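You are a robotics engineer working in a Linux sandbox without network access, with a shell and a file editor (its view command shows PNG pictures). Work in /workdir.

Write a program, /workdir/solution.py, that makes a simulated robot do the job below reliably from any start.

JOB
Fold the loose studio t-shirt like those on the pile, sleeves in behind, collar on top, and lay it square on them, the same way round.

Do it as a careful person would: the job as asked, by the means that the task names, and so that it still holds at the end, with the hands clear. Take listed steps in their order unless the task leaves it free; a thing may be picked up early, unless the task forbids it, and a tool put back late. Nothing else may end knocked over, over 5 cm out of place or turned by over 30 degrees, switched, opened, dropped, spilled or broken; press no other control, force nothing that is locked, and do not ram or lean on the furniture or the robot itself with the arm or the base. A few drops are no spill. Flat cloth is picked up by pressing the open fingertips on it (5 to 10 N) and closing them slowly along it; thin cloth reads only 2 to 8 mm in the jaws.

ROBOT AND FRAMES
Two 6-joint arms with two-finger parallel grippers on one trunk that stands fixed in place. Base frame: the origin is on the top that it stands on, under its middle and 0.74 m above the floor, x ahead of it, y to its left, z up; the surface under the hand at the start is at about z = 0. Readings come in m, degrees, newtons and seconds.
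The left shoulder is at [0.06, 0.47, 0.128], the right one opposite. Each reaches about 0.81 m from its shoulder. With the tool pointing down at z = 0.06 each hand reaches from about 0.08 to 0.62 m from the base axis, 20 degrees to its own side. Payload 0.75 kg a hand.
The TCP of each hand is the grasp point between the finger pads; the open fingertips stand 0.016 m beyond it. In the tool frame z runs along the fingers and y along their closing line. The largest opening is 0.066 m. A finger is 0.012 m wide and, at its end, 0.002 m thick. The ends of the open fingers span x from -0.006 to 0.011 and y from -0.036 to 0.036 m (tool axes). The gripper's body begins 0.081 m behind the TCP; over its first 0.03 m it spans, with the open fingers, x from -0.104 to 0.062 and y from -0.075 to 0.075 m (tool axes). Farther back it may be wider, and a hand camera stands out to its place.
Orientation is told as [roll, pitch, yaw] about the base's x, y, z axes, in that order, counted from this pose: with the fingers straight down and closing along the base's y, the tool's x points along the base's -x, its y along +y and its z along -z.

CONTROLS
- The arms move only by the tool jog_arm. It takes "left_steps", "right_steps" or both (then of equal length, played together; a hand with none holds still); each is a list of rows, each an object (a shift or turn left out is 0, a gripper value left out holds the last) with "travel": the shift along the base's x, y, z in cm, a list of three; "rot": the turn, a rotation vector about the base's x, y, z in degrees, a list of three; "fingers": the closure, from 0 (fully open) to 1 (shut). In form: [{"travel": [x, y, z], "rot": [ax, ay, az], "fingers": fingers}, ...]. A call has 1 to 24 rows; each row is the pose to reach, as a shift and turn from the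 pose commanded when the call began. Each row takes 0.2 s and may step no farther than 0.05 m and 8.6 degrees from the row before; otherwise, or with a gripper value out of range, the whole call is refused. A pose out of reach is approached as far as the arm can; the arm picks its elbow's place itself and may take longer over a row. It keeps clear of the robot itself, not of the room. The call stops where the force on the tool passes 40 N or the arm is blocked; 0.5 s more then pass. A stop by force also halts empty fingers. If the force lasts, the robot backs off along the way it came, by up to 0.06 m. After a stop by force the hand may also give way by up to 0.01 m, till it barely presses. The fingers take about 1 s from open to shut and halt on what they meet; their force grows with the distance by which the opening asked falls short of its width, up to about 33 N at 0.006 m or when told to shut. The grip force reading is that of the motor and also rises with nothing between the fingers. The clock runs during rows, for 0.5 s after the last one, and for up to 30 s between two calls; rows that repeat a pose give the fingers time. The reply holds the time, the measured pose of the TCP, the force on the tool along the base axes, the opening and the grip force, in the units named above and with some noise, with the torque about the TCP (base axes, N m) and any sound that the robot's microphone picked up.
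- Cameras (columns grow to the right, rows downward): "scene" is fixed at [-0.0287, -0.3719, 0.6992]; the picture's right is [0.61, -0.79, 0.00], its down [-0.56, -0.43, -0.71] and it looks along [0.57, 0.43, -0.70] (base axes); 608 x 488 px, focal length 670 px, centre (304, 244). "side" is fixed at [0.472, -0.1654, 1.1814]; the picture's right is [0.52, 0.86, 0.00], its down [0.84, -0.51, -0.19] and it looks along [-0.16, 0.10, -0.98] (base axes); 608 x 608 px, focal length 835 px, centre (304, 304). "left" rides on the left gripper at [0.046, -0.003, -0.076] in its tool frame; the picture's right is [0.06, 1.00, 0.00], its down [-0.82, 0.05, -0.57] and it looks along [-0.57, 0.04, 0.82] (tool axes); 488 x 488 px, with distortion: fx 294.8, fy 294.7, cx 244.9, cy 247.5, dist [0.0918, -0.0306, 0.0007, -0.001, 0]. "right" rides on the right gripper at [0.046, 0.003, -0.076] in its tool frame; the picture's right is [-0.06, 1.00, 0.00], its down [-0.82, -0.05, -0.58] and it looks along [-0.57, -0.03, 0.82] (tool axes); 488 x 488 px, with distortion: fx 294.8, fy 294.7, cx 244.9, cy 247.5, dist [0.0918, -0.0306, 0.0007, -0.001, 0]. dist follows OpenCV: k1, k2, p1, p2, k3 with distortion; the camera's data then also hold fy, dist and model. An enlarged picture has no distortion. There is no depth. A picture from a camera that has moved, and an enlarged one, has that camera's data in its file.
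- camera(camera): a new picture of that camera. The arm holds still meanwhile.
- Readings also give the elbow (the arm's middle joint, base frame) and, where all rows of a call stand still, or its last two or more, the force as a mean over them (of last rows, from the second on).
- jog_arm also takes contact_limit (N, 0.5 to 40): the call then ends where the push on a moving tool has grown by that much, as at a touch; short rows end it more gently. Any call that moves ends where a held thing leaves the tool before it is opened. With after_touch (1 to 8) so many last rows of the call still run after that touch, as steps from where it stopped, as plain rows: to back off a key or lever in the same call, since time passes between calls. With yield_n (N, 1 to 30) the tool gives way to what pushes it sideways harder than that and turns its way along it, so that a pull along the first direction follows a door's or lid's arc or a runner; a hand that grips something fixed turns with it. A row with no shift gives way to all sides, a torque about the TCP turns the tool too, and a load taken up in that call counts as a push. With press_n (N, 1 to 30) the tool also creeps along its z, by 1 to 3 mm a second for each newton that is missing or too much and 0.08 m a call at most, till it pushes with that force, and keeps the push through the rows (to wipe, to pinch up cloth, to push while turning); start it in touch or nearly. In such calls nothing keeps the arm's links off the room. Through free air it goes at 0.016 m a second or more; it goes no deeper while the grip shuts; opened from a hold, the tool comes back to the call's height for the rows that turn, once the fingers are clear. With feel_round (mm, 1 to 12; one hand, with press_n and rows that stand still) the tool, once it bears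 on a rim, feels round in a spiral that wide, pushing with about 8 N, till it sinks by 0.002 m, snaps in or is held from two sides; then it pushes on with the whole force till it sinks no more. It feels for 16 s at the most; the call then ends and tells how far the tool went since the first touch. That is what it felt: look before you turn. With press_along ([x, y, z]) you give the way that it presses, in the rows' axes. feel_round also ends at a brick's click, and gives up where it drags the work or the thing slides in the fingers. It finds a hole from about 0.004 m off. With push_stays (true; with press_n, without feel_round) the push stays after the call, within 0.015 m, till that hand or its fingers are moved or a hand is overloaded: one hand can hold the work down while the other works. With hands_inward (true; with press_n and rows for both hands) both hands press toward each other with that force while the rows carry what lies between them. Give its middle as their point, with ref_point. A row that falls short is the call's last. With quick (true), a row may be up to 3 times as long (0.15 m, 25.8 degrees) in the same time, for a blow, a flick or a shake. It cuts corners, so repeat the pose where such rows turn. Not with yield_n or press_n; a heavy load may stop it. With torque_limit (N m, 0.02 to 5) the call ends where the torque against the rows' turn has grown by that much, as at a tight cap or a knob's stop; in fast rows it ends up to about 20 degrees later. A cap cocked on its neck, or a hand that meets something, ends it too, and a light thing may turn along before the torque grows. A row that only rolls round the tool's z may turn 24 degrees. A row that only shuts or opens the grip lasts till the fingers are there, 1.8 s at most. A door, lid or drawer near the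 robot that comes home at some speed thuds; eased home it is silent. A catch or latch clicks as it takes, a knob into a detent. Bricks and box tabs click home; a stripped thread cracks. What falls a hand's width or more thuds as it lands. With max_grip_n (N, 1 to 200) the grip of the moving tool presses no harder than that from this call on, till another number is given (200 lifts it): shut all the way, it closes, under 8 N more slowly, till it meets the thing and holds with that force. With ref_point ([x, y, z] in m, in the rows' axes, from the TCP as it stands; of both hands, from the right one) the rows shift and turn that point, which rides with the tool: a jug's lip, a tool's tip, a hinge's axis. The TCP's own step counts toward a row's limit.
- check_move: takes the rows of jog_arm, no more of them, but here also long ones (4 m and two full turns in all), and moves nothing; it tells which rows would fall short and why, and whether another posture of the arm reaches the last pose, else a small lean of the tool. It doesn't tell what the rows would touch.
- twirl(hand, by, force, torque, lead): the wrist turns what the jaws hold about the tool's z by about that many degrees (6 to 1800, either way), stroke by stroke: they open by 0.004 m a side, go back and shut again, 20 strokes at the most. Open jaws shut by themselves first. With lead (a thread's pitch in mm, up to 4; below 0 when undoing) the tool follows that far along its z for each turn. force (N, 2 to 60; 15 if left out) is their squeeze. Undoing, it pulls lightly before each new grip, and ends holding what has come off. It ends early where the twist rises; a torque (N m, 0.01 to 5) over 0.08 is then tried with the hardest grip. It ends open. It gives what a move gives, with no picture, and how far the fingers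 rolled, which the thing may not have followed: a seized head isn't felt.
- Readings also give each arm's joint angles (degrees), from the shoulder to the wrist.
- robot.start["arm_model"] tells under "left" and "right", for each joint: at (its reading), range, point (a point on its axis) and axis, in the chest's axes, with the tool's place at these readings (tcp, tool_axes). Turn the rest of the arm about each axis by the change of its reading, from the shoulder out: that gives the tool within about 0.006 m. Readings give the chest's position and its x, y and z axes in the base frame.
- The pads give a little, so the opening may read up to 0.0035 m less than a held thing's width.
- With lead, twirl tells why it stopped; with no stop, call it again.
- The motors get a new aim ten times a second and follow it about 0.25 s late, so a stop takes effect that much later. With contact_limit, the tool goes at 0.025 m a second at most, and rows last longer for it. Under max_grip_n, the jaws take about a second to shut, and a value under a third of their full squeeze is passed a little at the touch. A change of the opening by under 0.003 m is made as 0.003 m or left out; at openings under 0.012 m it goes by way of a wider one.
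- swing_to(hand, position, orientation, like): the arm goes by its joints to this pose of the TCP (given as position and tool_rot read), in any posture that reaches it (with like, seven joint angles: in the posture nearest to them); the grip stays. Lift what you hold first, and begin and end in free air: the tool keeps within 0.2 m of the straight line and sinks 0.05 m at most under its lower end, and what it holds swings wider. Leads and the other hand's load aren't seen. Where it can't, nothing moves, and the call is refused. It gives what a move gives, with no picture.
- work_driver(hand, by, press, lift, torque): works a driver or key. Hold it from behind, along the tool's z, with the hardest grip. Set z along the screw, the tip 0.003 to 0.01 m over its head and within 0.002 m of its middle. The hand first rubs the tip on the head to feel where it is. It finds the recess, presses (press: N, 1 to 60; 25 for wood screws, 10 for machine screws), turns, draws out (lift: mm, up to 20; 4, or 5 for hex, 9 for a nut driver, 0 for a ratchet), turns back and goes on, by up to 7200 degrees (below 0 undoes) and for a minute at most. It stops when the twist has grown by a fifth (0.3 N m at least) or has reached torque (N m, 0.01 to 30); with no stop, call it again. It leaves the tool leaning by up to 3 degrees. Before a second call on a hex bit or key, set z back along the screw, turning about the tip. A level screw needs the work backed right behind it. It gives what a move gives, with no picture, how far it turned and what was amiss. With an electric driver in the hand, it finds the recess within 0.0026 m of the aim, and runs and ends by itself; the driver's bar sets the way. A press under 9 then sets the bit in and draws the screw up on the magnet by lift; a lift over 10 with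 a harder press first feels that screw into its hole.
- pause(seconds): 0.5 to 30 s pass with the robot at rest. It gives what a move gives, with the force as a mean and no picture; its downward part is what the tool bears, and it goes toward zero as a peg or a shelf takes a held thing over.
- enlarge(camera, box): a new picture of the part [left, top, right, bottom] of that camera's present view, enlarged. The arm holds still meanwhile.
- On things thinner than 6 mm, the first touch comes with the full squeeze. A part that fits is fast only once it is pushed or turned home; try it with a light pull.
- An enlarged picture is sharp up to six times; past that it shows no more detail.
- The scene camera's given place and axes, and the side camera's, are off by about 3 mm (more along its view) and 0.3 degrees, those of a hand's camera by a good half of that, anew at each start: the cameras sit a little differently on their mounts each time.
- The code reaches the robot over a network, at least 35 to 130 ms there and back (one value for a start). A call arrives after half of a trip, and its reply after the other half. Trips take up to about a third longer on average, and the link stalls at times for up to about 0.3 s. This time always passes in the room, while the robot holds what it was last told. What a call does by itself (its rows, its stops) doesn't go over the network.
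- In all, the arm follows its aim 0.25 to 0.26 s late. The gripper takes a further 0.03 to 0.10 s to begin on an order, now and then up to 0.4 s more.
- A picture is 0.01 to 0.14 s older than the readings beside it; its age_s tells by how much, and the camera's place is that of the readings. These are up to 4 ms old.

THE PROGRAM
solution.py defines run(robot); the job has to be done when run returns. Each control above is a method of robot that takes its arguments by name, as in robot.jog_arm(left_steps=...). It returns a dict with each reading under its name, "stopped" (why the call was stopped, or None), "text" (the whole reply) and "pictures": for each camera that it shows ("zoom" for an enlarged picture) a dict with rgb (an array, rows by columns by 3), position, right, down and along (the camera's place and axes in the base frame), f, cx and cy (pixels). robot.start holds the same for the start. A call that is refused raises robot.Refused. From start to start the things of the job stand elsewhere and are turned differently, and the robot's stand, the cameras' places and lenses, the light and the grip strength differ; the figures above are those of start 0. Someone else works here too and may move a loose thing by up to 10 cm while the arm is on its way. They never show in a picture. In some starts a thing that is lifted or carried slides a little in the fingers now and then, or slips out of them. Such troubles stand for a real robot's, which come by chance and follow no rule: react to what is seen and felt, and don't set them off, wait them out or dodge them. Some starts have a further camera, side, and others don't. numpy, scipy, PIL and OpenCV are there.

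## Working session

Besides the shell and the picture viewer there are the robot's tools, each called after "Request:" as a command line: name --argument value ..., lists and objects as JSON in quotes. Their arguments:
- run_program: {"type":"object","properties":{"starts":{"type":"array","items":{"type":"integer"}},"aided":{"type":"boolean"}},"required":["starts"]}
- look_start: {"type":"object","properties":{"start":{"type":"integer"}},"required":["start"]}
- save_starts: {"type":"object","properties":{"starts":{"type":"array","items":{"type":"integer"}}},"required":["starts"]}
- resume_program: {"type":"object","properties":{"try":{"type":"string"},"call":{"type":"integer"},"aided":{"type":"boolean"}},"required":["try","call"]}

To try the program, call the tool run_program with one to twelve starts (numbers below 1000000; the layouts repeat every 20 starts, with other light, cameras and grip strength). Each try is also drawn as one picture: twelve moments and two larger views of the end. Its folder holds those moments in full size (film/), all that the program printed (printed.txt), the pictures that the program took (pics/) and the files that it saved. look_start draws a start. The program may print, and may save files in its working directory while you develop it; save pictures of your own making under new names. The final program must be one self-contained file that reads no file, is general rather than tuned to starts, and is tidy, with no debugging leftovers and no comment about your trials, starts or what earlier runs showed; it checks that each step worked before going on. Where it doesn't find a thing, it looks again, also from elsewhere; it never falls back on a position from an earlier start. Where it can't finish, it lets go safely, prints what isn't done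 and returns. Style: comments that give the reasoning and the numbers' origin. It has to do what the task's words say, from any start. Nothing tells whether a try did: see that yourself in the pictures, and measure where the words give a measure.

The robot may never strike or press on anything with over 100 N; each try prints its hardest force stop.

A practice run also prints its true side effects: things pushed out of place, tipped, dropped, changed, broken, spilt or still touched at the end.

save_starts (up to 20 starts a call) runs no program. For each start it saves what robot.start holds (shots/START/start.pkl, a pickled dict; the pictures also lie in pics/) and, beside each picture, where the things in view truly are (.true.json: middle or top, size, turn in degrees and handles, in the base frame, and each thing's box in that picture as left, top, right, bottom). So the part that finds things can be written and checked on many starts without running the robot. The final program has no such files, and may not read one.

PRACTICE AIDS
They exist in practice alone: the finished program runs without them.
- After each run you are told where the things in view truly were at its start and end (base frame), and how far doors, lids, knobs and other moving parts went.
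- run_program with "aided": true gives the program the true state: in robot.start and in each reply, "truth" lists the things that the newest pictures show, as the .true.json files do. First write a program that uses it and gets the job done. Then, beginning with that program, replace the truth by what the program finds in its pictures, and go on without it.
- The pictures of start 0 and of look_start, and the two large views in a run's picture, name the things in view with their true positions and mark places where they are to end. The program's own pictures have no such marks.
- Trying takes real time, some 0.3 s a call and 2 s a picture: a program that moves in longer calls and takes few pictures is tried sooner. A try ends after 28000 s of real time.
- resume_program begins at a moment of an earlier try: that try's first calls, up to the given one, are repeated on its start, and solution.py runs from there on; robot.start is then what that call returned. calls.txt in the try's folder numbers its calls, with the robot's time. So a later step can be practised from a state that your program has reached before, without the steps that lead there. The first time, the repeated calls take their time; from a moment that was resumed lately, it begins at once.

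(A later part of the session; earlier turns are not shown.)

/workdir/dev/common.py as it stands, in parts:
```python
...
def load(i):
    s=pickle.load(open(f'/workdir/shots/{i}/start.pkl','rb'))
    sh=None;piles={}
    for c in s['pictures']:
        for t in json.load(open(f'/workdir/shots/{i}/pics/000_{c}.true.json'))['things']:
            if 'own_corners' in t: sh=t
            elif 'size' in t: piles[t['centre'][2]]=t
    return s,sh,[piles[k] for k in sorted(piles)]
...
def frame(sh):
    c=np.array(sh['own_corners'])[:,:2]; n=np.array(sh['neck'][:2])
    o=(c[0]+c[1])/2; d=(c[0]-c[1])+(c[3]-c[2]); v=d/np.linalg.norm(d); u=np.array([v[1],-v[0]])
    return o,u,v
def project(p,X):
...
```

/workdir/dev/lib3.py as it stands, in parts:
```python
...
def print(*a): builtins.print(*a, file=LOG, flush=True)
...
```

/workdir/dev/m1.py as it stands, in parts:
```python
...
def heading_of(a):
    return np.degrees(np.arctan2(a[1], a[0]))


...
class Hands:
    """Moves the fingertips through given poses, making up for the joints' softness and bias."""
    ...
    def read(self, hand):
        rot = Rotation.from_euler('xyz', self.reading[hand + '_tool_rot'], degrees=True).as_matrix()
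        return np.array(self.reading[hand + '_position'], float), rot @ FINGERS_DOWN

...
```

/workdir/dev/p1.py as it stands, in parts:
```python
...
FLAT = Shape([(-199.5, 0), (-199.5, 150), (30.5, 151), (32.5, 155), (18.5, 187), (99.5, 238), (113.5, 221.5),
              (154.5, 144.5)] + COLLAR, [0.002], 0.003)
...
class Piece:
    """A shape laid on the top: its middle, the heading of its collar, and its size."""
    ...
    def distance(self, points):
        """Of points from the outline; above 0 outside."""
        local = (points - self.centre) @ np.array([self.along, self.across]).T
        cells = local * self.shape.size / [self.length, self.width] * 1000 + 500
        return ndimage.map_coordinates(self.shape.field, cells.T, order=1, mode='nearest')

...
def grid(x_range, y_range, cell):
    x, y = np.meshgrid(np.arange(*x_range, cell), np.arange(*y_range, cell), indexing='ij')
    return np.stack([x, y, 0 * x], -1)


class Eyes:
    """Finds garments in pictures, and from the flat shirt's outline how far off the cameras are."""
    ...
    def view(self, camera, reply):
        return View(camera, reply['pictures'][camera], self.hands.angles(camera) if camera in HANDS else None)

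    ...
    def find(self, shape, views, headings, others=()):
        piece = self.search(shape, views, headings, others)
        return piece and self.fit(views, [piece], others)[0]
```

View /workdir/view/m.png

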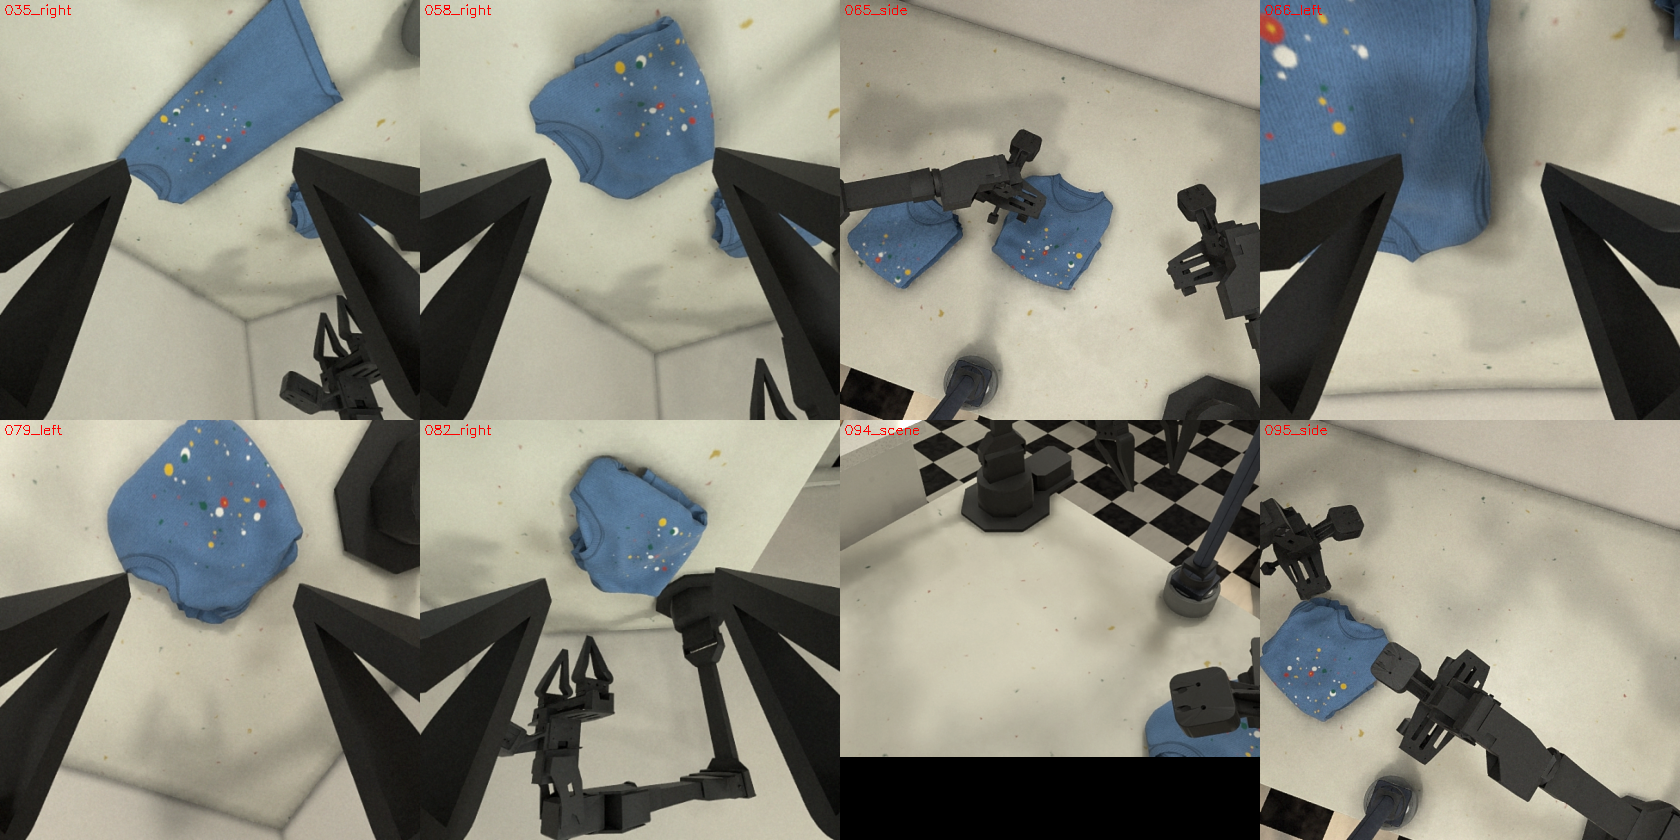

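Request:
save_starts --starts '[200,201,202,203,204,205,206,207,208,209,210,211,212,213,214,215,216,217,218,219]'

```text
shots/200: start.pkl, pics/000_scene.true.json, pics/000_right.true.json, pics/000_left.true.json, pics/000_side.true.json
shots/201: start.pkl, pics/000_scene.true.json, pics/000_right.true.json, pics/000_left.true.json, pics/000_side.true.json
shots/202: start.pkl, pics/000_scene.true.json, pics/000_right.true.json, pics/000_left.true.json, pics/000_side.true.json
shots/203: start.pkl, pics/000_scene.true.json, pics/000_right.true.json, pics/000_left.true.json, pics/000_side.true.json
shots/204: start.pkl, pics/000_scene.true.json, pics/000_right.true.json, pics/000_left.true.json, pics/000_side.true.json
shots/205: start.pkl, pics/000_scene.true.json, pics/000_right.true.json, pics/000_left.true.json, pics/000_side.true.json
shots/206: start.pkl, pics/000_scene.true.json, pics/000_right.true.json, pics/000_left.true.json, pics/000_side.true.json
shots/207: start.pkl, pics/000_scene.true.json, pics/000_right.true.json, pics/000_left.true.json, pics/000_side.true.json
shots/208: start.pkl, pics/000_scene.true.json, pics/000_right.true.json, pics/000_left.true.json, pics/000_side.true.json
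shots/209: start.pkl, pics/000_scene.true.json, pics/000_right.true.json, pics/000_left.true.json, pics/000_side.true.json
shots/210: start.pkl, pics/000_scene.true.json, pics/000_right.true.json, pics/000_left.true.json, pics/000_side.true.json
shots/211: start.pkl, pics/000_scene.true.json, pics/000_right.true.json, pics/000_left.true.json, pics/000_side.true.json
shots/212: start.pkl, pics/000_scene.true.json, pics/000_right.true.json, pics/000_left.true.json, pics/000_side.true.json
shots/213: start.pkl, pics/000_scene.true.json, pics/000_right.true.json, pics/000_left.true.json, pics/000_side.true.json
shots/214: start.pkl, pics/000_scene.true.json, pics/000_right.true.json, pics/000_left.true.json, pics/000_side.true.json
shots/215: start.pkl, pics/000_scene.true.json, pics/000_right.true.json, pics/000_left.true.json, pics/000_side.true.json
shots/216: start.pkl, pics/000_scene.true.json, pics/000_right.true.json, pics/000_left.true.json, pics/000_side.true.json
shots/217: start.pkl, pics/000_scene.true.json, pics/000_right.true.json, pics/000_left.true.json, pics/000_side.true.json
shots/218: start.pkl, pics/000_scene.true.json, pics/000_right.true.json, pics/000_left.true.json, pics/000_side.true.json
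shots/219: start.pkl, pics/000_scene.true.json, pics/000_right.true.json, pics/000_left.true.json, pics/000_side.true.json
```

Request:
save_starts --starts '[3020,4121,5222,6323,7424,8525,9626,10727,21828,32929,43030,54131,65232,76333,87434,98535,109636,210737,521838,932939]'

```text
shots/3020: start.pkl, pics/000_scene.true.json, pics/000_right.true.json, pics/000_left.true.json, pics/000_side.true.json
shots/4121: start.pkl, pics/000_scene.true.json, pics/000_right.true.json, pics/000_left.true.json, pics/000_side.true.json
shots/5222: start.pkl, pics/000_scene.true.json, pics/000_right.true.json, pics/000_left.true.json, pics/000_side.true.json
shots/6323: start.pkl, pics/000_scene.true.json, pics/000_right.true.json, pics/000_left.true.json, pics/000_side.true.json
shots/7424: start.pkl, pics/000_scene.true.json, pics/000_right.true.json, pics/000_left.true.json, pics/000_side.true.json
shots/8525: start.pkl, pics/000_scene.true.json, pics/000_right.true.json, pics/000_left.true.json, pics/000_side.true.json
shots/9626: start.pkl, pics/000_scene.true.json, pics/000_right.true.json, pics/000_left.true.json, pics/000_side.true.json
shots/10727: start.pkl, pics/000_scene.true.json, pics/000_right.true.json, pics/000_left.true.json, pics/000_side.true.json
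shots/21828: start.pkl, pics/000_scene.true.json, pics/000_right.true.json, pics/000_left.true.json, pics/000_side.true.json
shots/32929: start.pkl, pics/000_scene.true.json, pics/000_right.true.json, pics/000_left.true.json, pics/000_side.true.json
shots/43030: start.pkl, pics/000_scene.true.json, pics/000_right.true.json, pics/000_left.true.json, pics/000_side.true.json
shots/54131: start.pkl, pics/000_scene.true.json, pics/000_right.true.json, pics/000_left.true.json, pics/000_side.true.json
shots/65232: start.pkl, pics/000_scene.true.json, pics/000_right.true.json, pics/000_left.true.json, pics/000_side.true.json
shots/76333: start.pkl, pics/000_scene.true.json, pics/000_right.true.json, pics/000_left.true.json, pics/000_side.true.json
shots/87434: start.pkl, pics/000_scene.true.json, pics/000_right.true.json, pics/000_left.true.json, pics/000_side.true.json
shots/98535: start.pkl, pics/000_scene.true.json, pics/000_right.true.json, pics/000_left.true.json, pics/000_side.true.json
shots/109636: start.pkl, pics/000_scene.true.json, pics/000_right.true.json, pics/000_left.true.json, pics/000_side.true.json
shots/210737: start.pkl, pics/000_scene.true.json, pics/000_right.true.json, pics/000_left.true.json, pics/000_side.true.json
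shots/521838: start.pkl, pics/000_scene.true.json, pics/000_right.true.json, pics/000_left.true.json, pics/000_side.true.json
shots/932939: start.pkl, pics/000_scene.true.json, pics/000_right.true.json, pics/000_left.true.json, pics/000_side.true.json
```

```bash
cd /workdir/dev; cat > t6.py <<'E'
exec(open('m1.py').read()); exec(open('p1.py').read())
from common import *
class R: pass
ids=sorted(int(x) for x in os.listdir('/workdir/shots')); out=[]
for i in ids:
    st,T,pl=load(i); o,u,v=frame(T); c=o+0.1995*u; yaw=heading_of(u)
    r=R(); r.start=st; b=Hands(r); e=Eyes(r,b); sh=Piece(FLAT,[*c,yaw,*FLAT.size])
    V=e.view('scene',st); P=grid((0,0.8),(-0.5,0.3),0.01).reshape(-1,3); P=P[sh.distance(P)<0]
    q=project(st['pictures']['scene'],P); H,W=st['pictures']['scene']['rgb'].shape[:2]; vis=np.mean((q[:,0]>0)&(q[:,0]<W)&(q[:,1]>0)&(q[:,1]<H))
    f=e.find(FLAT,[V],range(-180,180,10))
    out.append('%6d side %d at %s in view %.2f err %s'%(i,'side' in st['pictures'],V.place.round(1),vis,f and np.r_[1000*(f.centre[:2]-c),f.heading-yaw].round()))
    if i>=200 and (vis<0.8 or 'side' not in st['pictures'] or not f): print(out[-1])
print(len(out),sum('side 0' in o for o in out))
E
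OMP_NUM_THREADS=1 python3 t6.py
```

```text
   203 side 1 at [ 0.6 -0.3  0.7] in view 0.71 err [9. 3. 0.]
   205 side 1 at [ 0.5 -0.3  0.7] in view 0.74 err [-2.  0.  0.]
   209 side 1 at [ 0.6 -0.4  0.7] in view 0.70 err [-2. -6.  0.]
  3020 side 1 at [ 0.4 -0.7  0.5] in view 0.72 err [-3. -5.  0.]
 43030 side 1 at [ 0.5 -0.6  0.6] in view 0.75 err [-4.  2.  1.]
60 0
```

```bash
cd /workdir/dev && cat mk.sh && wc -l m1.py p1.py j1.py dbg1.py && cat m1.py
```

```text
#!/bin/bash
cd /workdir/dev; cat "$@" > /workdir/solution.py; python3 -m py_compile /workdir/solution.py && echo built; date
  298 m1.py
  224 p1.py
  215 j1.py
   49 dbg1.py
  786 total
import cv2
import numpy as np
from scipy import ndimage, optimize
from scipy.spatial.transform import Rotation

HANDS = ('left', 'right')
SIDE = {'left': 1, 'right': -1}
UP = np.array([0.0, 0.0, 1.0])


class Trouble(Exception):
    """A step went wrong; the text says how."""


# ---------------------------------------------------------------- geometry


def unit(a):
    return a / np.linalg.norm(a)


def axes(heading):
    """Level unit vectors along a heading (degrees from base x) and to its left."""
    c, s = np.cos(np.radians(heading)), np.sin(np.radians(heading))
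    return np.array([c, s, 0.0]), np.array([-s, c, 0.0])


def heading_of(a):
    return np.degrees(np.arctan2(a[1], a[0]))


def wrap(angle):
    return (angle + 180) % 360 - 180


def turn(vector):
    """Rotation matrix of a rotation vector in degrees."""
    return cv2.Rodrigues(np.radians(np.asarray(vector, float)))[0]


def turn_between(a, b):
    """Rotation vector (degrees, base axes) that takes orientation a to b."""
    return Rotation.from_matrix(b @ a.T).as_rotvec(degrees=True)


FINGERS_DOWN = np.diag([-1.0, 1.0, -1.0])


def tool(heading, lean=0.0):
    """Tool that closes across the heading, its fingers leaning along it."""
    return turn(-lean * axes(heading)[1]) @ turn(heading * UP) @ FINGERS_DOWN


def between(start, goal, step):
    """Even steps from start to goal ({hand: (position, rot)}), none over step (m) or a row's turn."""
    spins = {h: turn_between(start[h][1], goal[h][1]) for h in goal}
    count = max(max(np.linalg.norm(goal[h][0] - start[h][0]) / step, np.linalg.norm(spins[h]) / 8.3) for h in goal)
    count = max(1, int(np.ceil(count)))
    for k in np.arange(1, count + 1) / count:
        yield {h: (start[h][0] + k * (goal[h][0] - start[h][0]), turn(k * spins[h]) @ start[h][1]) for h in goal}


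# -------------------------------------------------------------------- arms

TIP = 0.016        # fingertips beyond the TCP
OPEN = 0.066       # widest opening
EMPTY = 0.0012     # jaws that read less hold no cloth


class Arm:
    """Kinematics of one arm, and where its soft joints come to rest."""

    # Measured on this type of arm: a joint trails its command by so many degrees in the direction of
    # travel (friction), and sags by so many degrees for each metre of the levers named in trail().
    FRICTION = np.array([0.14, 1.07, 0.32, 0.2, 0.1, 0.0])
    SAG = (-5.2, 6.6, -1.2, 4.3)

    def __init__(self, model, chest):
        self.joints = [j for j, a in enumerate(model['axis']) if np.any(a)]
        self.zero = np.array(model['at'])[self.joints]
        self.axis = [unit(np.array(model['axis'][j])) for j in self.joints]
        self.point = np.array(model['point'])[self.joints] + chest
        self.tcp = np.array(model['tcp']) + chest
        self.axes = np.array(model['tool_axes']).T
        self.shoulder, elbow, wrist = self.point[[1, 2, 4]]
        self.upper, self.fore, self.hand = (
            np.linalg.norm(d) for d in (elbow - self.shoulder, wrist - elbow, self.tcp - wrist))

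    def chain(self, q):
        """TCP, tool axes and the joints' points and axes at joint angles q."""
        rot, shift, points, dirs = np.eye(3), np.zeros(3), [], []
        for axis, point, angle in zip(self.axis, self.point, q - self.zero):
            points.append(rot @ point + shift)
            dirs.append(rot @ axis)
            step = turn(axis * angle)
            shift, rot = rot @ (point - step @ point) + shift, rot @ step
        return rot @ self.tcp + shift, rot @ self.axes, np.array(points), np.array(dirs)

    def misread(self, q, bias):
        """(spin, shift) that take places on the hand as read to the true ones, the joints being off by bias."""
        read, true = self.chain(q), self.chain(q + bias)
        spin = true[1] @ read[1].T
        return spin, true[0] - spin @ read[0]

    def follow(self, q, tcp, rot):
        """Joint angles for a pose near that of q (damped Newton steps)."""
        for _ in range(3):
            p, r, points, dirs = self.chain(q)
            jac = np.hstack([np.cross(dirs, p - points), dirs]).T
            miss = np.r_[tcp - p, np.radians(turn_between(r, rot))]
            q = q + np.degrees(np.linalg.solve(jac.T @ jac + 1e-4 * np.eye(6), jac.T @ miss))
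        return q

    def trail(self, q, drift):
        """Command minus resting place of the TCP; drift is each joint's last direction (-1 to 1)."""
        p, _, points, dirs = self.chain(q)

        def lever(joint, load):
            return np.cross(load - points[joint], UP) @ dirs[joint]
        angles = self.FRICTION * drift
        angles[1] += self.SAG[0] * lever(1, points[2]) + self.SAG[1] * lever(1, points[4])
        angles[2] += self.SAG[2] * lever(2, points[4])
        angles[4] += self.SAG[3] * lever(4, p)
        return np.radians(angles) @ np.cross(dirs, p - points)

    def slack(self, tip, rot):
        """How far (about m) a fingertip pose lies inside the comfortable reach; below 0 it is outside."""
        wrist = tip - (TIP + self.hand) * rot[:, 2] - self.shoulder
        dist, out = np.linalg.norm(wrist), np.hypot(*wrist[:2])
        spare = self.upper + self.fore - 0.026 - dist      # keep the elbow off its stretched pose
        if spare < -0.02 or dist < 0.1:
            return min(spare, dist - 0.2)
        rise = np.arctan2(wrist[2], out) + np.arccos(
            (self.upper ** 2 + dist ** 2 - self.fore ** 2) / (2 * self.upper * dist))
        elbow = self.upper * np.r_[np.cos(rise) * wrist[:2] / out, np.sin(rise)]
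        bend = np.degrees(np.arccos(np.clip(unit(wrist - elbow) @ rot[:, 2], -1, 1)))
        # The wrist bends to 126 degrees and the upper arm sinks to about 10 above level. It must not
        # lean back past upright either: a wall may stand right behind the shoulder.
        return min(spare, (115 - bend) * 0.003, (np.degrees(rise) - 13) * 0.005, (92 - np.degrees(rise)) * 0.004)

    def eased(self, tip, rot):
        """rot, leaned from or toward the shoulder as little as the reach needs."""
        across = axes(heading_of(tip - self.shoulder))[1]
        tries = [turn(-lean * across) @ rot for lean in sorted(range(-30, 71, 2), key=abs)]
        slacks = [self.slack(tip, r) for r in tries]
        return next((r for r, s in zip(tries, slacks) if s >= 0), tries[int(np.argmax(slacks))])

    def grip(self, tip, heading):
        """(heading, lean) of a tool in reach of tip whose fingertips both meet the top, near (heading, 0)."""
        def cost(choice):
            rot = tool(*choice)
            slack = min(self.slack(tip + z * UP, rot) for z in (0, 0.03))
            wrist = tip - (TIP + self.hand) * rot[:, 2]
            cramped = max(0, 0.17 - np.hypot(*wrist[:2]))       # by the trunk
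            return 2 * abs(choice[0] - heading) + abs(choice[1]) + 1e4 * max(0, -slack) + 1e3 * cramped
        return min(((heading + s, l) for s in range(-60, 61, 5) for l in range(-12, 45, 4)), key=cost)

    def lookout(self, target, distance):
        """Fingertip pose from which the hand's camera sees target, as nearly from above as can be."""
        def pose(choice):
            heading = heading_of(target - self.shoulder) + choice[0]
            rot = tool(heading, choice[1])
            # The part of the picture that the fingers leave free lies about 16 degrees ahead of them.
            sight = turn(-16 * axes(heading)[1]) @ rot[:, 2]
            return target - distance * sight - rot @ [0.046, 0, -0.076 - TIP], rot

        def cost(choice):
            tip, rot = pose(choice)
            trunk = min(np.hypot(*p[:2]) for p in (tip, tip + rot @ [0.06, 0, -0.12]))
            cramped = max(0, 0.005 - self.slack(tip, rot)) + max(0, 0.17 - trunk)
            return abs(choice[1] + 16) + 0.1 * abs(choice[0]) + 1e4 * cramped
        swings = np.sign(self.shoulder[1]) * np.arange(-30, 91, 15)      # toward the working heading, straight ahead
        return pose(min(((s, l) for s in swings for l in range(-25, 41, 5)), key=cost))


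class Hands:
    """Moves the fingertips through given poses, making up for the joints' softness and bias."""

    def __init__(self, robot):
        self.robot, self.reading = robot, robot.start
        chest = np.array(robot.start['chest position'])
        self.arm = {h: Arm(robot.start['arm_model'][h], chest) for h in HANDS}
        self.bias = {h: np.zeros(6) for h in HANDS}        # true minus read joint angles
        self.sent = {h: self.read(h) for h in HANDS}       # the commanded pose
        self.drift = {h: np.zeros(6) for h in HANDS}
        self.offset = {}                                   # what Arm.trail leaves unexplained
        self.holding = set()
        self.learn(HANDS)

    def read(self, hand):
        rot = Rotation.from_euler('xyz', self.reading[hand + '_tool_rot'], degrees=True).as_matrix()
        return np.array(self.reading[hand + '_position'], float), rot @ FINGERS_DOWN

    def angles(self, hand):
        return np.array(self.reading[hand + '_joint angles'], float)[self.arm[hand].joints]

    def width(self, hand):
        return self.reading[hand + '_grip_width']

    def pose(self, hand):
        """True place of the TCP, and the tool's axes as commanded."""
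        spin, shift = self.arm[hand].misread(self.angles(hand), self.bias[hand])
        return spin @ self.read(hand)[0] + shift, spin @ self.sent[hand][1]

    def tip(self, hand):
        tcp, rot = self.pose(hand)
        return tcp + TIP * rot[:, 2], rot

    def learn(self, hands):
        for h in hands:
            self.offset[h] = self.sent[h][0] - self.read(h)[0] - self.arm[h].trail(self.angles(h), self.drift[h])

    def send(self, rows, **options):
        """Run rows, each {hand: (tcp, rot, opening or None)} as read. Gives how many of them ran."""
        hands = list(rows[0])
        for first in range(0, len(rows), 24):
            part = rows[first:first + 24]
            steps = {h + '_steps': [
                {'travel': ((p - self.sent[h][0]) * 100).tolist(), 'rot': turn_between(self.sent[h][1], r).tolist(),
                 **({} if gap is None else {'fingers': float(np.clip(1 - gap / OPEN, 0, 1))})}
                for p, r, gap in (row[h] for row in part)] for h in hands}
            self.reading = self.robot.jog_arm(**steps, **options)
            if self.reading['stopped'] or 'out of reach' in self.reading['text']:
                for h in hands:
                    self.sent[h], self.offset[h] = self.read(h), np.zeros(3)
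                return first + int(np.argmin(
                    [sum(np.linalg.norm(row[h][0] - self.sent[h][0]) for h in hands) for row in part]))
            self.sent.update({h: part[-1][h][:2] for h in hands})
        return len(rows)

    def plan(self, ways, step, gap):
        """Rows through ways, and for each row the number of the way that it leads to."""
        now = {h: self.pose(h) for h in ways[0]}
        q = {h: self.arm[h].follow(self.angles(h), *now[h]) for h in now}
        last = {h: self.sent[h] for h in now}
        rows, leads_to = [], []
        for number, way in enumerate(ways):
            goal = {}
            for h, (tip, rot) in way.items():
                rot = self.arm[h].eased(tip, rot)
                goal[h] = (tip - TIP * rot[:, 2], rot)
            for poses in between(now, goal, step):
                aim = {}
                for h, (p, r) in poses.items():
                    arm = self.arm[h]
                    before, q[h] = q[h], arm.follow(q[h], p, r)
                    self.drift[h] = np.clip(self.drift[h] + (q[h] - before) / 0.3, -1, 1)
                    spin, shift = arm.misread(q[h] - self.bias[h], self.bias[h])
                    aim[h] = (spin.T @ (p - shift) + arm.trail(q[h], self.drift[h]) + self.offset[h], spin.T @ r)
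                for row in between(last, aim, 0.049):
                    rows.append({h: (*row[h], gap) for h in row})
                    leads_to.append(number)
                last = aim
            now = goal
        return rows, leads_to

    def move(self, *ways, step=0.03, gap=None, free=True):
        """Go through ways, each {hand: (fingertip, rot)}, in rows of about step (m).

        free says that the hands end in free air, so that their miss can be learned from.
        """
        for _ in range(3):
            rows, leads_to = self.plan(ways, step, gap)
            ran = self.send(rows)
            for h in self.holding:
                if self.width(h) < EMPTY:
                    raise Trouble(f'the cloth slipped from the {h} hand')
            if ran == len(rows):
                if free:
                    self.learn(ways[0])
                return
            if 'force' in (self.reading['stopped'] or ''):
                raise Trouble('a hand met something')
            ways = ways[leads_to[ran]:]
            if len(ways) == 1 and all(np.linalg.norm(self.tip(h)[0] - p) < 0.012 for h, (p, _) in ways[0].items()):
                return
        raise Trouble('a pose is out of reach')

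    def fingers(self, hands, *gaps, **options):
        self.send([{h: (*self.sent[h], gap) for h in hands} for gap in gaps], **options)

    def pinch(self, grips, gap, force):
        """From above grips, press the open fingertips on the cloth and close them along it."""
        self.move({h: (p + 0.04 * UP, r) for h, (p, r) in grips.items()}, step=0.04, gap=gap)
        self.move({h: (p + 0.012 * UP, r) for h, (p, r) in grips.items()}, free=False)
        press = dict(press_n=force, press_along=[0, 0, -1])
        self.fingers(grips, *[gap] * 5, **press)
        self.fingers(grips, *np.arange(gap - 0.012, 0.012, -0.012), 0, **press)
        self.fingers(grips, 0)
        self.learn(grips)
        self.holding = set(grips)
        return min(self.width(h) for h in grips)

    def release(self, gap):
        hands, self.holding = sorted(self.holding), set()
        if hands:
            self.fingers(hands, gap)
```

```bash
cd /workdir/dev && cat j1.py && cat dbg1.py
```

```text
# ----------------------------------------------------------------- the job

ANY_HEADING = range(-180, 180, 10)
ATTEMPTS = 3

# The folds are laid where both arms reach the whole length of the shirt, well short of the pile.
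STRIP_PLACE = np.array([0.335, -0.075, 0.0])
PACKET_PLACE = np.array([0.335, -0.05, 0.0])
PARK = {'left': (np.array([0.32, 0.24, 0.22]), tool(-45)), 'right': (np.array([0.3, -0.33, 0.22]), tool(40))}
LEFT_ZONES = [np.array([x, y, 0.0]) for x, y in ((0.28, 0.24), (0.42, 0.24), (0.2, 0.2), (0.35, 0.4))]

FOLD_LINE = 0.084
PINS = {'left': -0.1835, 'right': 0.1585}
SWING = {
    'left': [(0.018, 0.297), (-0.062, 0.217), (-0.117, 0.162), (-0.152, 0.127), (-0.119, 0.122),
             (-0.073, 0.097), (-0.037, 0.072), (0.003, 0.05), (0.039, 0.034), (0.07, 0.016)],
    'right': [(0.018, 0.297), (-0.062, 0.217), (-0.107, 0.172), (-0.132, 0.147), (-0.099, 0.143),
              (-0.058, 0.121), (-0.022, 0.102), (0.013, 0.072), (0.044, 0.042), (0.07, 0.016)]}
X = dict(lean=33, roll=12, drag=0.03, zend=0.042, sweep=0.05, gap2=0.06, pin=-0.012, aim=0.008, tz=0.14, neck=0.194)


class Job:
    def __init__(self, robot):
        self.hands = Hands(robot)
        self.eyes = Eyes(robot, self.hands)
        self.pile = None

    def watch(self, hand, target, distance):
        """A view of target from that hand, the other one being parked."""
        way = {**PARK, hand: self.hands.arm[hand].lookout(target, distance)}
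        self.hands.move(way, step=0.045, gap=OPEN)
        return self.eyes.look(hand)

    def find_shirt(self):
        """The flat shirt. The fixed cameras place it, and its outline then sets the hands' cameras right."""
        eyes = self.eyes
        for attempt in range(ATTEMPTS):
            left = self.watch('left', STRIP_PLACE + [0.05 * attempt, 0, 0], 0.48)
            fixed = eyes.look(*eyes.fixed)
            shirt = eyes.find(FLAT, fixed, ANY_HEADING) or eyes.find(FLAT, left, ANY_HEADING)
            if shirt is None:
                continue
            right = self.watch('right', shirt.centre, 0.5)
            for view in left + right:
                eyes.aim(view, shirt)
            views = left + right + fixed + eyes.look('left')
            shirt, = eyes.fit(views, [shirt], cameras=list(eyes.spread))
            piles = [p for p in [eyes.search(PILE, views, ANY_HEADING, [shirt])] if p]
            if min(eyes.agreement(v, shirt, piles) for v in (left, right, views)) > 0.75:
                return shirt
        raise Trouble('no shirt was found lying flat')

    def find_pile(self, shirt):
        """Look straight down on the pile; the print lies at the end away from the collar."""
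        eyes = self.eyes
        targets = ([self.pile.centre] if self.pile else []) + LEFT_ZONES
        for _ in range(2 * len(LEFT_ZONES)):
            if not targets:
                break
            target = targets.pop(0)
            views = self.watch('left', target + PILE_TOP * UP, 0.38)
            pile = eyes.find(PILE, views, ANY_HEADING, [shirt])
            if pile is None:
                continue
            dots = eyes.printed(views, pile)
            if np.linalg.norm(pile.centre - target) > 0.04:
                targets.insert(0, pile.centre)
            elif dots is not None:
                # The bright dots lie mostly to one side: 25 degrees off the shirt's length.
                quarters = np.round(wrap(heading_of(-dots) - 25 - pile.heading) / 90)
                pile = Piece(PILE, [*pile.centre[:2], wrap(pile.heading + 90 * quarters), *PILE.size])
                self.pile, = eyes.fit(views, [pile], [shirt])
                if eyes.agreement(views, self.pile, [shirt]) > 0.75:
                    return
        raise Trouble('the pile was not found')

    def find_fold(self, shape, place, heading, distance):
        """The partly folded shirt, which was laid at place."""
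        for attempt in range(ATTEMPTS):
            views = self.watch('left' if attempt == 1 else 'right', place, distance)
            piece = self.eyes.find(shape, views, heading + np.arange(-40, 41, 10), [self.pile])
            if piece and np.linalg.norm(piece.centre - place) < 0.05:
                return piece
            place = piece.centre if piece else place
        raise Trouble('the shirt was lost from sight')

    def take(self, piece, grips, gap, force, least):
        """Pinch piece at grips. False, with the hands clear, if it has moved or a pinch is thinner than least."""
        above = {h: (p + 0.075 * UP, r) for h, (p, r) in grips.items()}
        self.hands.move(above, step=0.04, gap=gap)
        views = self.eyes.look(*self.eyes.fixed, *grips)
        if self.eyes.agreement(views, piece, [self.pile]) > 0.5 and self.hands.pinch(grips, gap, force) >= least:
            return True
        self.hands.release(gap)
        self.hands.move(above, {h: (p + 0.08 * UP, r) for h, (p, r) in above.items()})
        return False

    def fold_sides(self):
        hands = self.hands
        for attempt in range(ATTEMPTS):
            shirt = self.find_shirt()
            self.find_pile(shirt)
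            tips = {h: shirt.at(PINS[h], FOLD_LINE, 0.002) for h in HANDS}
            slants = {h: hands.arm[h].grip(tips[h], shirt.heading) for h in HANDS}
            grips = {h: (tips[h], tool(*slants[h])) for h in HANDS}
            hands.move({h: (p + 0.18 * UP - 0.04 * (h == 'right') * shirt.across, r) for h, (p, r) in grips.items()}, step=0.045)
            if self.take(shirt, grips, 0.036, 7 + attempt, 0.002):
                break
        else:
            raise Trouble('the shirt could not be picked up')

        def held(places, share=1.0):
            centre = shirt.centre + share * (STRIP_PLACE - shirt.centre)
            along, across = axes((1 - share) * shirt.heading)
            way = {}
            for h, (side, z) in zip(HANDS, places):
                heading, lean = slants[h][0] - share * shirt.heading, slants[h][1]
                rot = tool(heading, lean)
                if h == 'left':
                    rot = turn(-15 * share * along) @ tool(heading, lean * (1 - share))
                way[h] = (centre + (PINS[h] - 0.003 * SIDE[h]) * along + side * across + z * UP, rot)
            return way
        hands.move(*[held([(FOLD_LINE - 0.018 * share, z)] * 2, share) for share, z in
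                     ((0, 0.047), (0.3, 0.142), (0.6, 0.222), (0.85, 0.292), (1, 0.337))], step=0.04)
        swing = [held(places) for places in zip(*SWING.values())]
        hands.move(*swing[:4])
        hands.move(*swing[4:-1])
        hands.move(swing[-1], free=False)
        hands.release(0.03)
        hands.move(held([(0.088, 0.047), (0.08, 0.047)]), held([(0.1, 0.112), (0.085, 0.112)]))

    def fold_in_half(self):
        hands = self.hands
        place, heading = STRIP_PLACE, 0
        for attempt in range(ATTEMPTS):
            strip = self.find_fold(STRIP, place, heading, 0.48)
            place, heading = strip.centre, strip.heading
            middle = strip.at(strip.length / 2 - 0.014 - X['neck'], 0)
            reach = min(strip.width / 2, 0.088) - 0.021
            grips = {h: (middle + SIDE[h] * reach * strip.across + 0.006 * UP, tool(heading - 90 * SIDE[h], X['lean']))
                     for h in HANDS}
            hands.move({h: (middle + SIDE[h] * 0.19 * strip.across + 0.16 * UP, grips[h][1]) for h in HANDS}, step=0.045)
            if self.take(strip, grips, X['gap2'], 8 + attempt, 0.0052):
                break
        else:
            raise Trouble('the shirt could not be picked up for the last fold')
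        final = np.clip(self.pile.heading, -10, 20)

        def held(ahead, z, roll=0, share=1.0, out=0.003):
            along, across = axes(heading + share * (final - heading))
            centre = middle + share * (PACKET_PLACE - middle) + ahead * along + z * UP
            spin = turn(-roll * across) @ turn(share * (final - heading) * UP)
            return {h: (centre + SIDE[h] * (reach + out) * across, spin @ grips[h][1]) for h in HANDS}
        drag, roll, zend = X['drag'], X['roll'], X['zend']
        hands.move(held(0, 0.05, share=0))
        hands.move(held(0.07, 0.14, share=0.5), held(0.17 + drag, 0.223))
        hands.move(held(0.08 + drag, 0.19), held(0.005 + drag, 0.14, roll / 2), held(-0.04 + drag, 0.085, roll),
                   held(-0.06, zend, roll), step=0.049, free=False)
        hands.release(0.03)
        end = -0.06 - X['sweep']
        hands.move(held(end, zend + 0.005, roll), free=False)
        hands.move(held(end, zend + 0.045, roll, out=0.017), held(end, zend + 0.11, roll, out=0.1), step=0.04)
        return final

    def lay_on_pile(self, heading):
        hands = self.hands
        place = PACKET_PLACE
        for attempt in range(ATTEMPTS):
            packet = self.find_fold(PACKET, place, heading, 0.4)
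            place, heading = packet.centre, packet.heading
            self.find_pile(packet)
            tip = packet.at(X['pin'], packet.width / 2 - 0.012, 0.006)
            hands.move({'left': (tip + 0.18 * UP, tool(heading))}, step=0.045)
            if self.take(packet, {'left': (tip, tool(heading))}, 0.056, 7 + attempt, 0.004):
                break
        else:
            raise Trouble('the folded shirt could not be picked up')
        pile = self.pile

        def held(across, z):
            return {'left': (pile.at(X['pin'] + X['aim'], across, z), tool(pile.heading))}
        hands.move({'left': (tip + 0.06 * UP + 0.01 * packet.across, tool(heading))}, held(-0.14, X['tz']))
        hands.move(held(-0.01, X['tz']), held(0.05, 0.085), held(0.07, 0.06), free=False)
        hands.release(0.04)
        hands.move(held(0.1, 0.065), held(0.1, 0.12))
        return Piece(PLACED, [*pile.values[:3], packet.length, packet.width])

    def inspect(self, placed):
        target = self.pile.at(0, 0, PILE_TOP)
        views = self.watch('left', target, 0.36) + self.watch('right', target, 0.5) + self.eyes.look(*self.eyes.fixed)
        placed, self.pile = self.eyes.fit(views, [placed, self.pile])
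        return placed

    def smooth(self, placed):
        rot = tool(*self.hands.arm['left'].grip(placed.at(0, 0, PILE_TOP), placed.heading))
        spots = [(0.04, 0.04), (-0.01, 0.04), (-0.06, 0.04), (-0.06, -0.04), (-0.01, -0.04), (0.04, -0.04)]
        ways = [{'left': (placed.at(*spot, PILE_TOP + z), rot)} for spot in spots for z in (0.06, 0.012, 0.012, 0.06)]
        self.hands.move({**ways[0], 'right': PARK['right']}, step=0.045, gap=0.05)
        self.hands.move(*ways[1:], step=0.025)

    def do(self):
        self.fold_sides()
        placed = self.lay_on_pile(self.fold_in_half())
        placed = self.inspect(placed)
        self.smooth(placed)
        placed = self.inspect(placed)


def run(robot):
    job = Job(robot)
    try:
        job.do()
    except (Trouble, robot.Refused) as trouble:
        print('Not done:', trouble)


# ===== practice only =====
import pickle, time
np.set_printoptions(precision=4, suppress=True, linewidth=200)
LOG = open('log.txt', 'w'); DUMP = []; TR = {}
def log(*a): print(*a, file=LOG, flush=True)
def say(*a): print(*a); log(*a)
def mm(*a): return np.round(1000 * np.hstack(a)).astype(int)
def wrapm(cls, name, after):
    f = getattr(cls, name)
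    def g(self, *a, **k):
        r = f(self, *a, **k); after(self, r, *a, **k); return r
    setattr(cls, name, g)
def _send(b, r, rows, **o):
    n = [l for l in b.reading['text'].split('\n') if not l.startswith(('left_', 'right_', 'chest', 'clock', 'left joints', 'right joints', 'stops so far', 'hardest press', 'stopped in'))]
    if b.reading['stopped'] or (n and not o): say('NOTE %.1f' % b.reading['clock'], str(b.reading['stopped'])[:80], str(n)[:150])
def _move(b, r, *ways, **k):
    log('t=%.1f' % b.reading['clock'], *[f"{h} {mm(p)} err={mm(b.tip(h)[0] - p)} w={b.width(h)} q={b.angles(h).round()}" for h, (p, _) in ways[-1].items()])
def _view(e, v, camera, reply):
    for t in reply.get('truth', []):
        if 'own_corners' in t: TR['shirt'] = t
        elif t.get('size', [0])[0] == 0.18 and t['centre'][2] > 0.02: TR['pile'] = t
    DUMP.append(dict(camera=camera, angles=v.angles, clock=e.hands.reading['clock'], error=dict(e.error), truth=reply.get('truth'), pic={k: x for k, x in reply['pictures'][camera].items() if k != 'rgb'}))
    pickle.dump(DUMP, open('dump.pkl', 'wb'))
def tpile():
    t = TR['pile']; return Piece(PILE, [*t['centre'][:2], (t['yaw'] + 180) % 180 - 90, 0.199, 0.18])
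def rel(p, q): return np.array([(np.array(q) - p.centre) @ p.along, (np.array(q) - p.centre) @ p.across])
def tshirt(p):
    if 'shirt' not in TR: return ''
    T = TR['shirt']; return 'top %d box %s own %s neck %s' % (1000 * T['top_z'], ''.join(str(mm(rel(p, q))) for q in T['corners']), ''.join(str(mm(rel(p, q))) for q in T['own_corners']), mm(rel(p, T['neck'])))
def desc(p): return '(%d %d) %.1f L %d W %d' % (*mm(p.centre[:2]), p.heading, *mm(p.length, p.width))
def dpile(p): return '' if 'pile' not in TR else 'err %s %.1f' % (mm(rel(tpile(), p.centre)), p.heading - tpile().heading)
wrapm(Hands, 'send', _send); wrapm(Hands, 'move', _move); wrapm(Eyes, 'view', _view)
wrapm(Hands, 'pinch', lambda b, r, g, *a: say('pinch', *[b.width(h) for h in g]))
wrapm(Eyes, 'agreement', lambda e, r, v, p, *a: log('agree %.2f' % r, [x.camera for x in v]))
wrapm(Job, 'find_shirt', lambda j, r: log('shirt', desc(r), tshirt(r), *[j.hands.bias[h].round(1) for h in HANDS]))
wrapm(Job, 'find_pile', lambda j, r, s: (log('pile', desc(j.pile), dpile(j.pile)), TR.update(p0=j.pile, t0='pile' in TR and tpile())))
wrapm(Job, 'find_fold', lambda j, r, shape, *a: (say('strip' if shape is STRIP else 'packet', desc(r)), log('   ', tshirt(r))))
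def _inspect(j, r, *a):
    say('placed', mm(rel(j.pile, r.centre)), '%.0f' % (r.heading - j.pile.heading), 'L W', mm(r.length, r.width), 'pile moved', mm(rel(TR['p0'], j.pile.centre)))
    if 'pile' in TR: log('    pile', dpile(j.pile), 'truly moved', mm(rel(TR['t0'], tpile().centre)), '%.0f' % (tpile().heading - TR['t0'].heading), 'in true pile frame:', tshirt(tpile())); log('    in own frame', tshirt(r))
wrapm(Job, 'inspect', _inspect)
wrapm(Arm, 'grip', lambda a, r, tip, heading: log('grip', mm(tip), round(r[0] - heading), r[1]))
_run = run
def run(robot):
    import traceback
    try: _run(robot)
    except Exception: t = traceback.format_exc(); log(t); print('CRASH', t[-250:])
```

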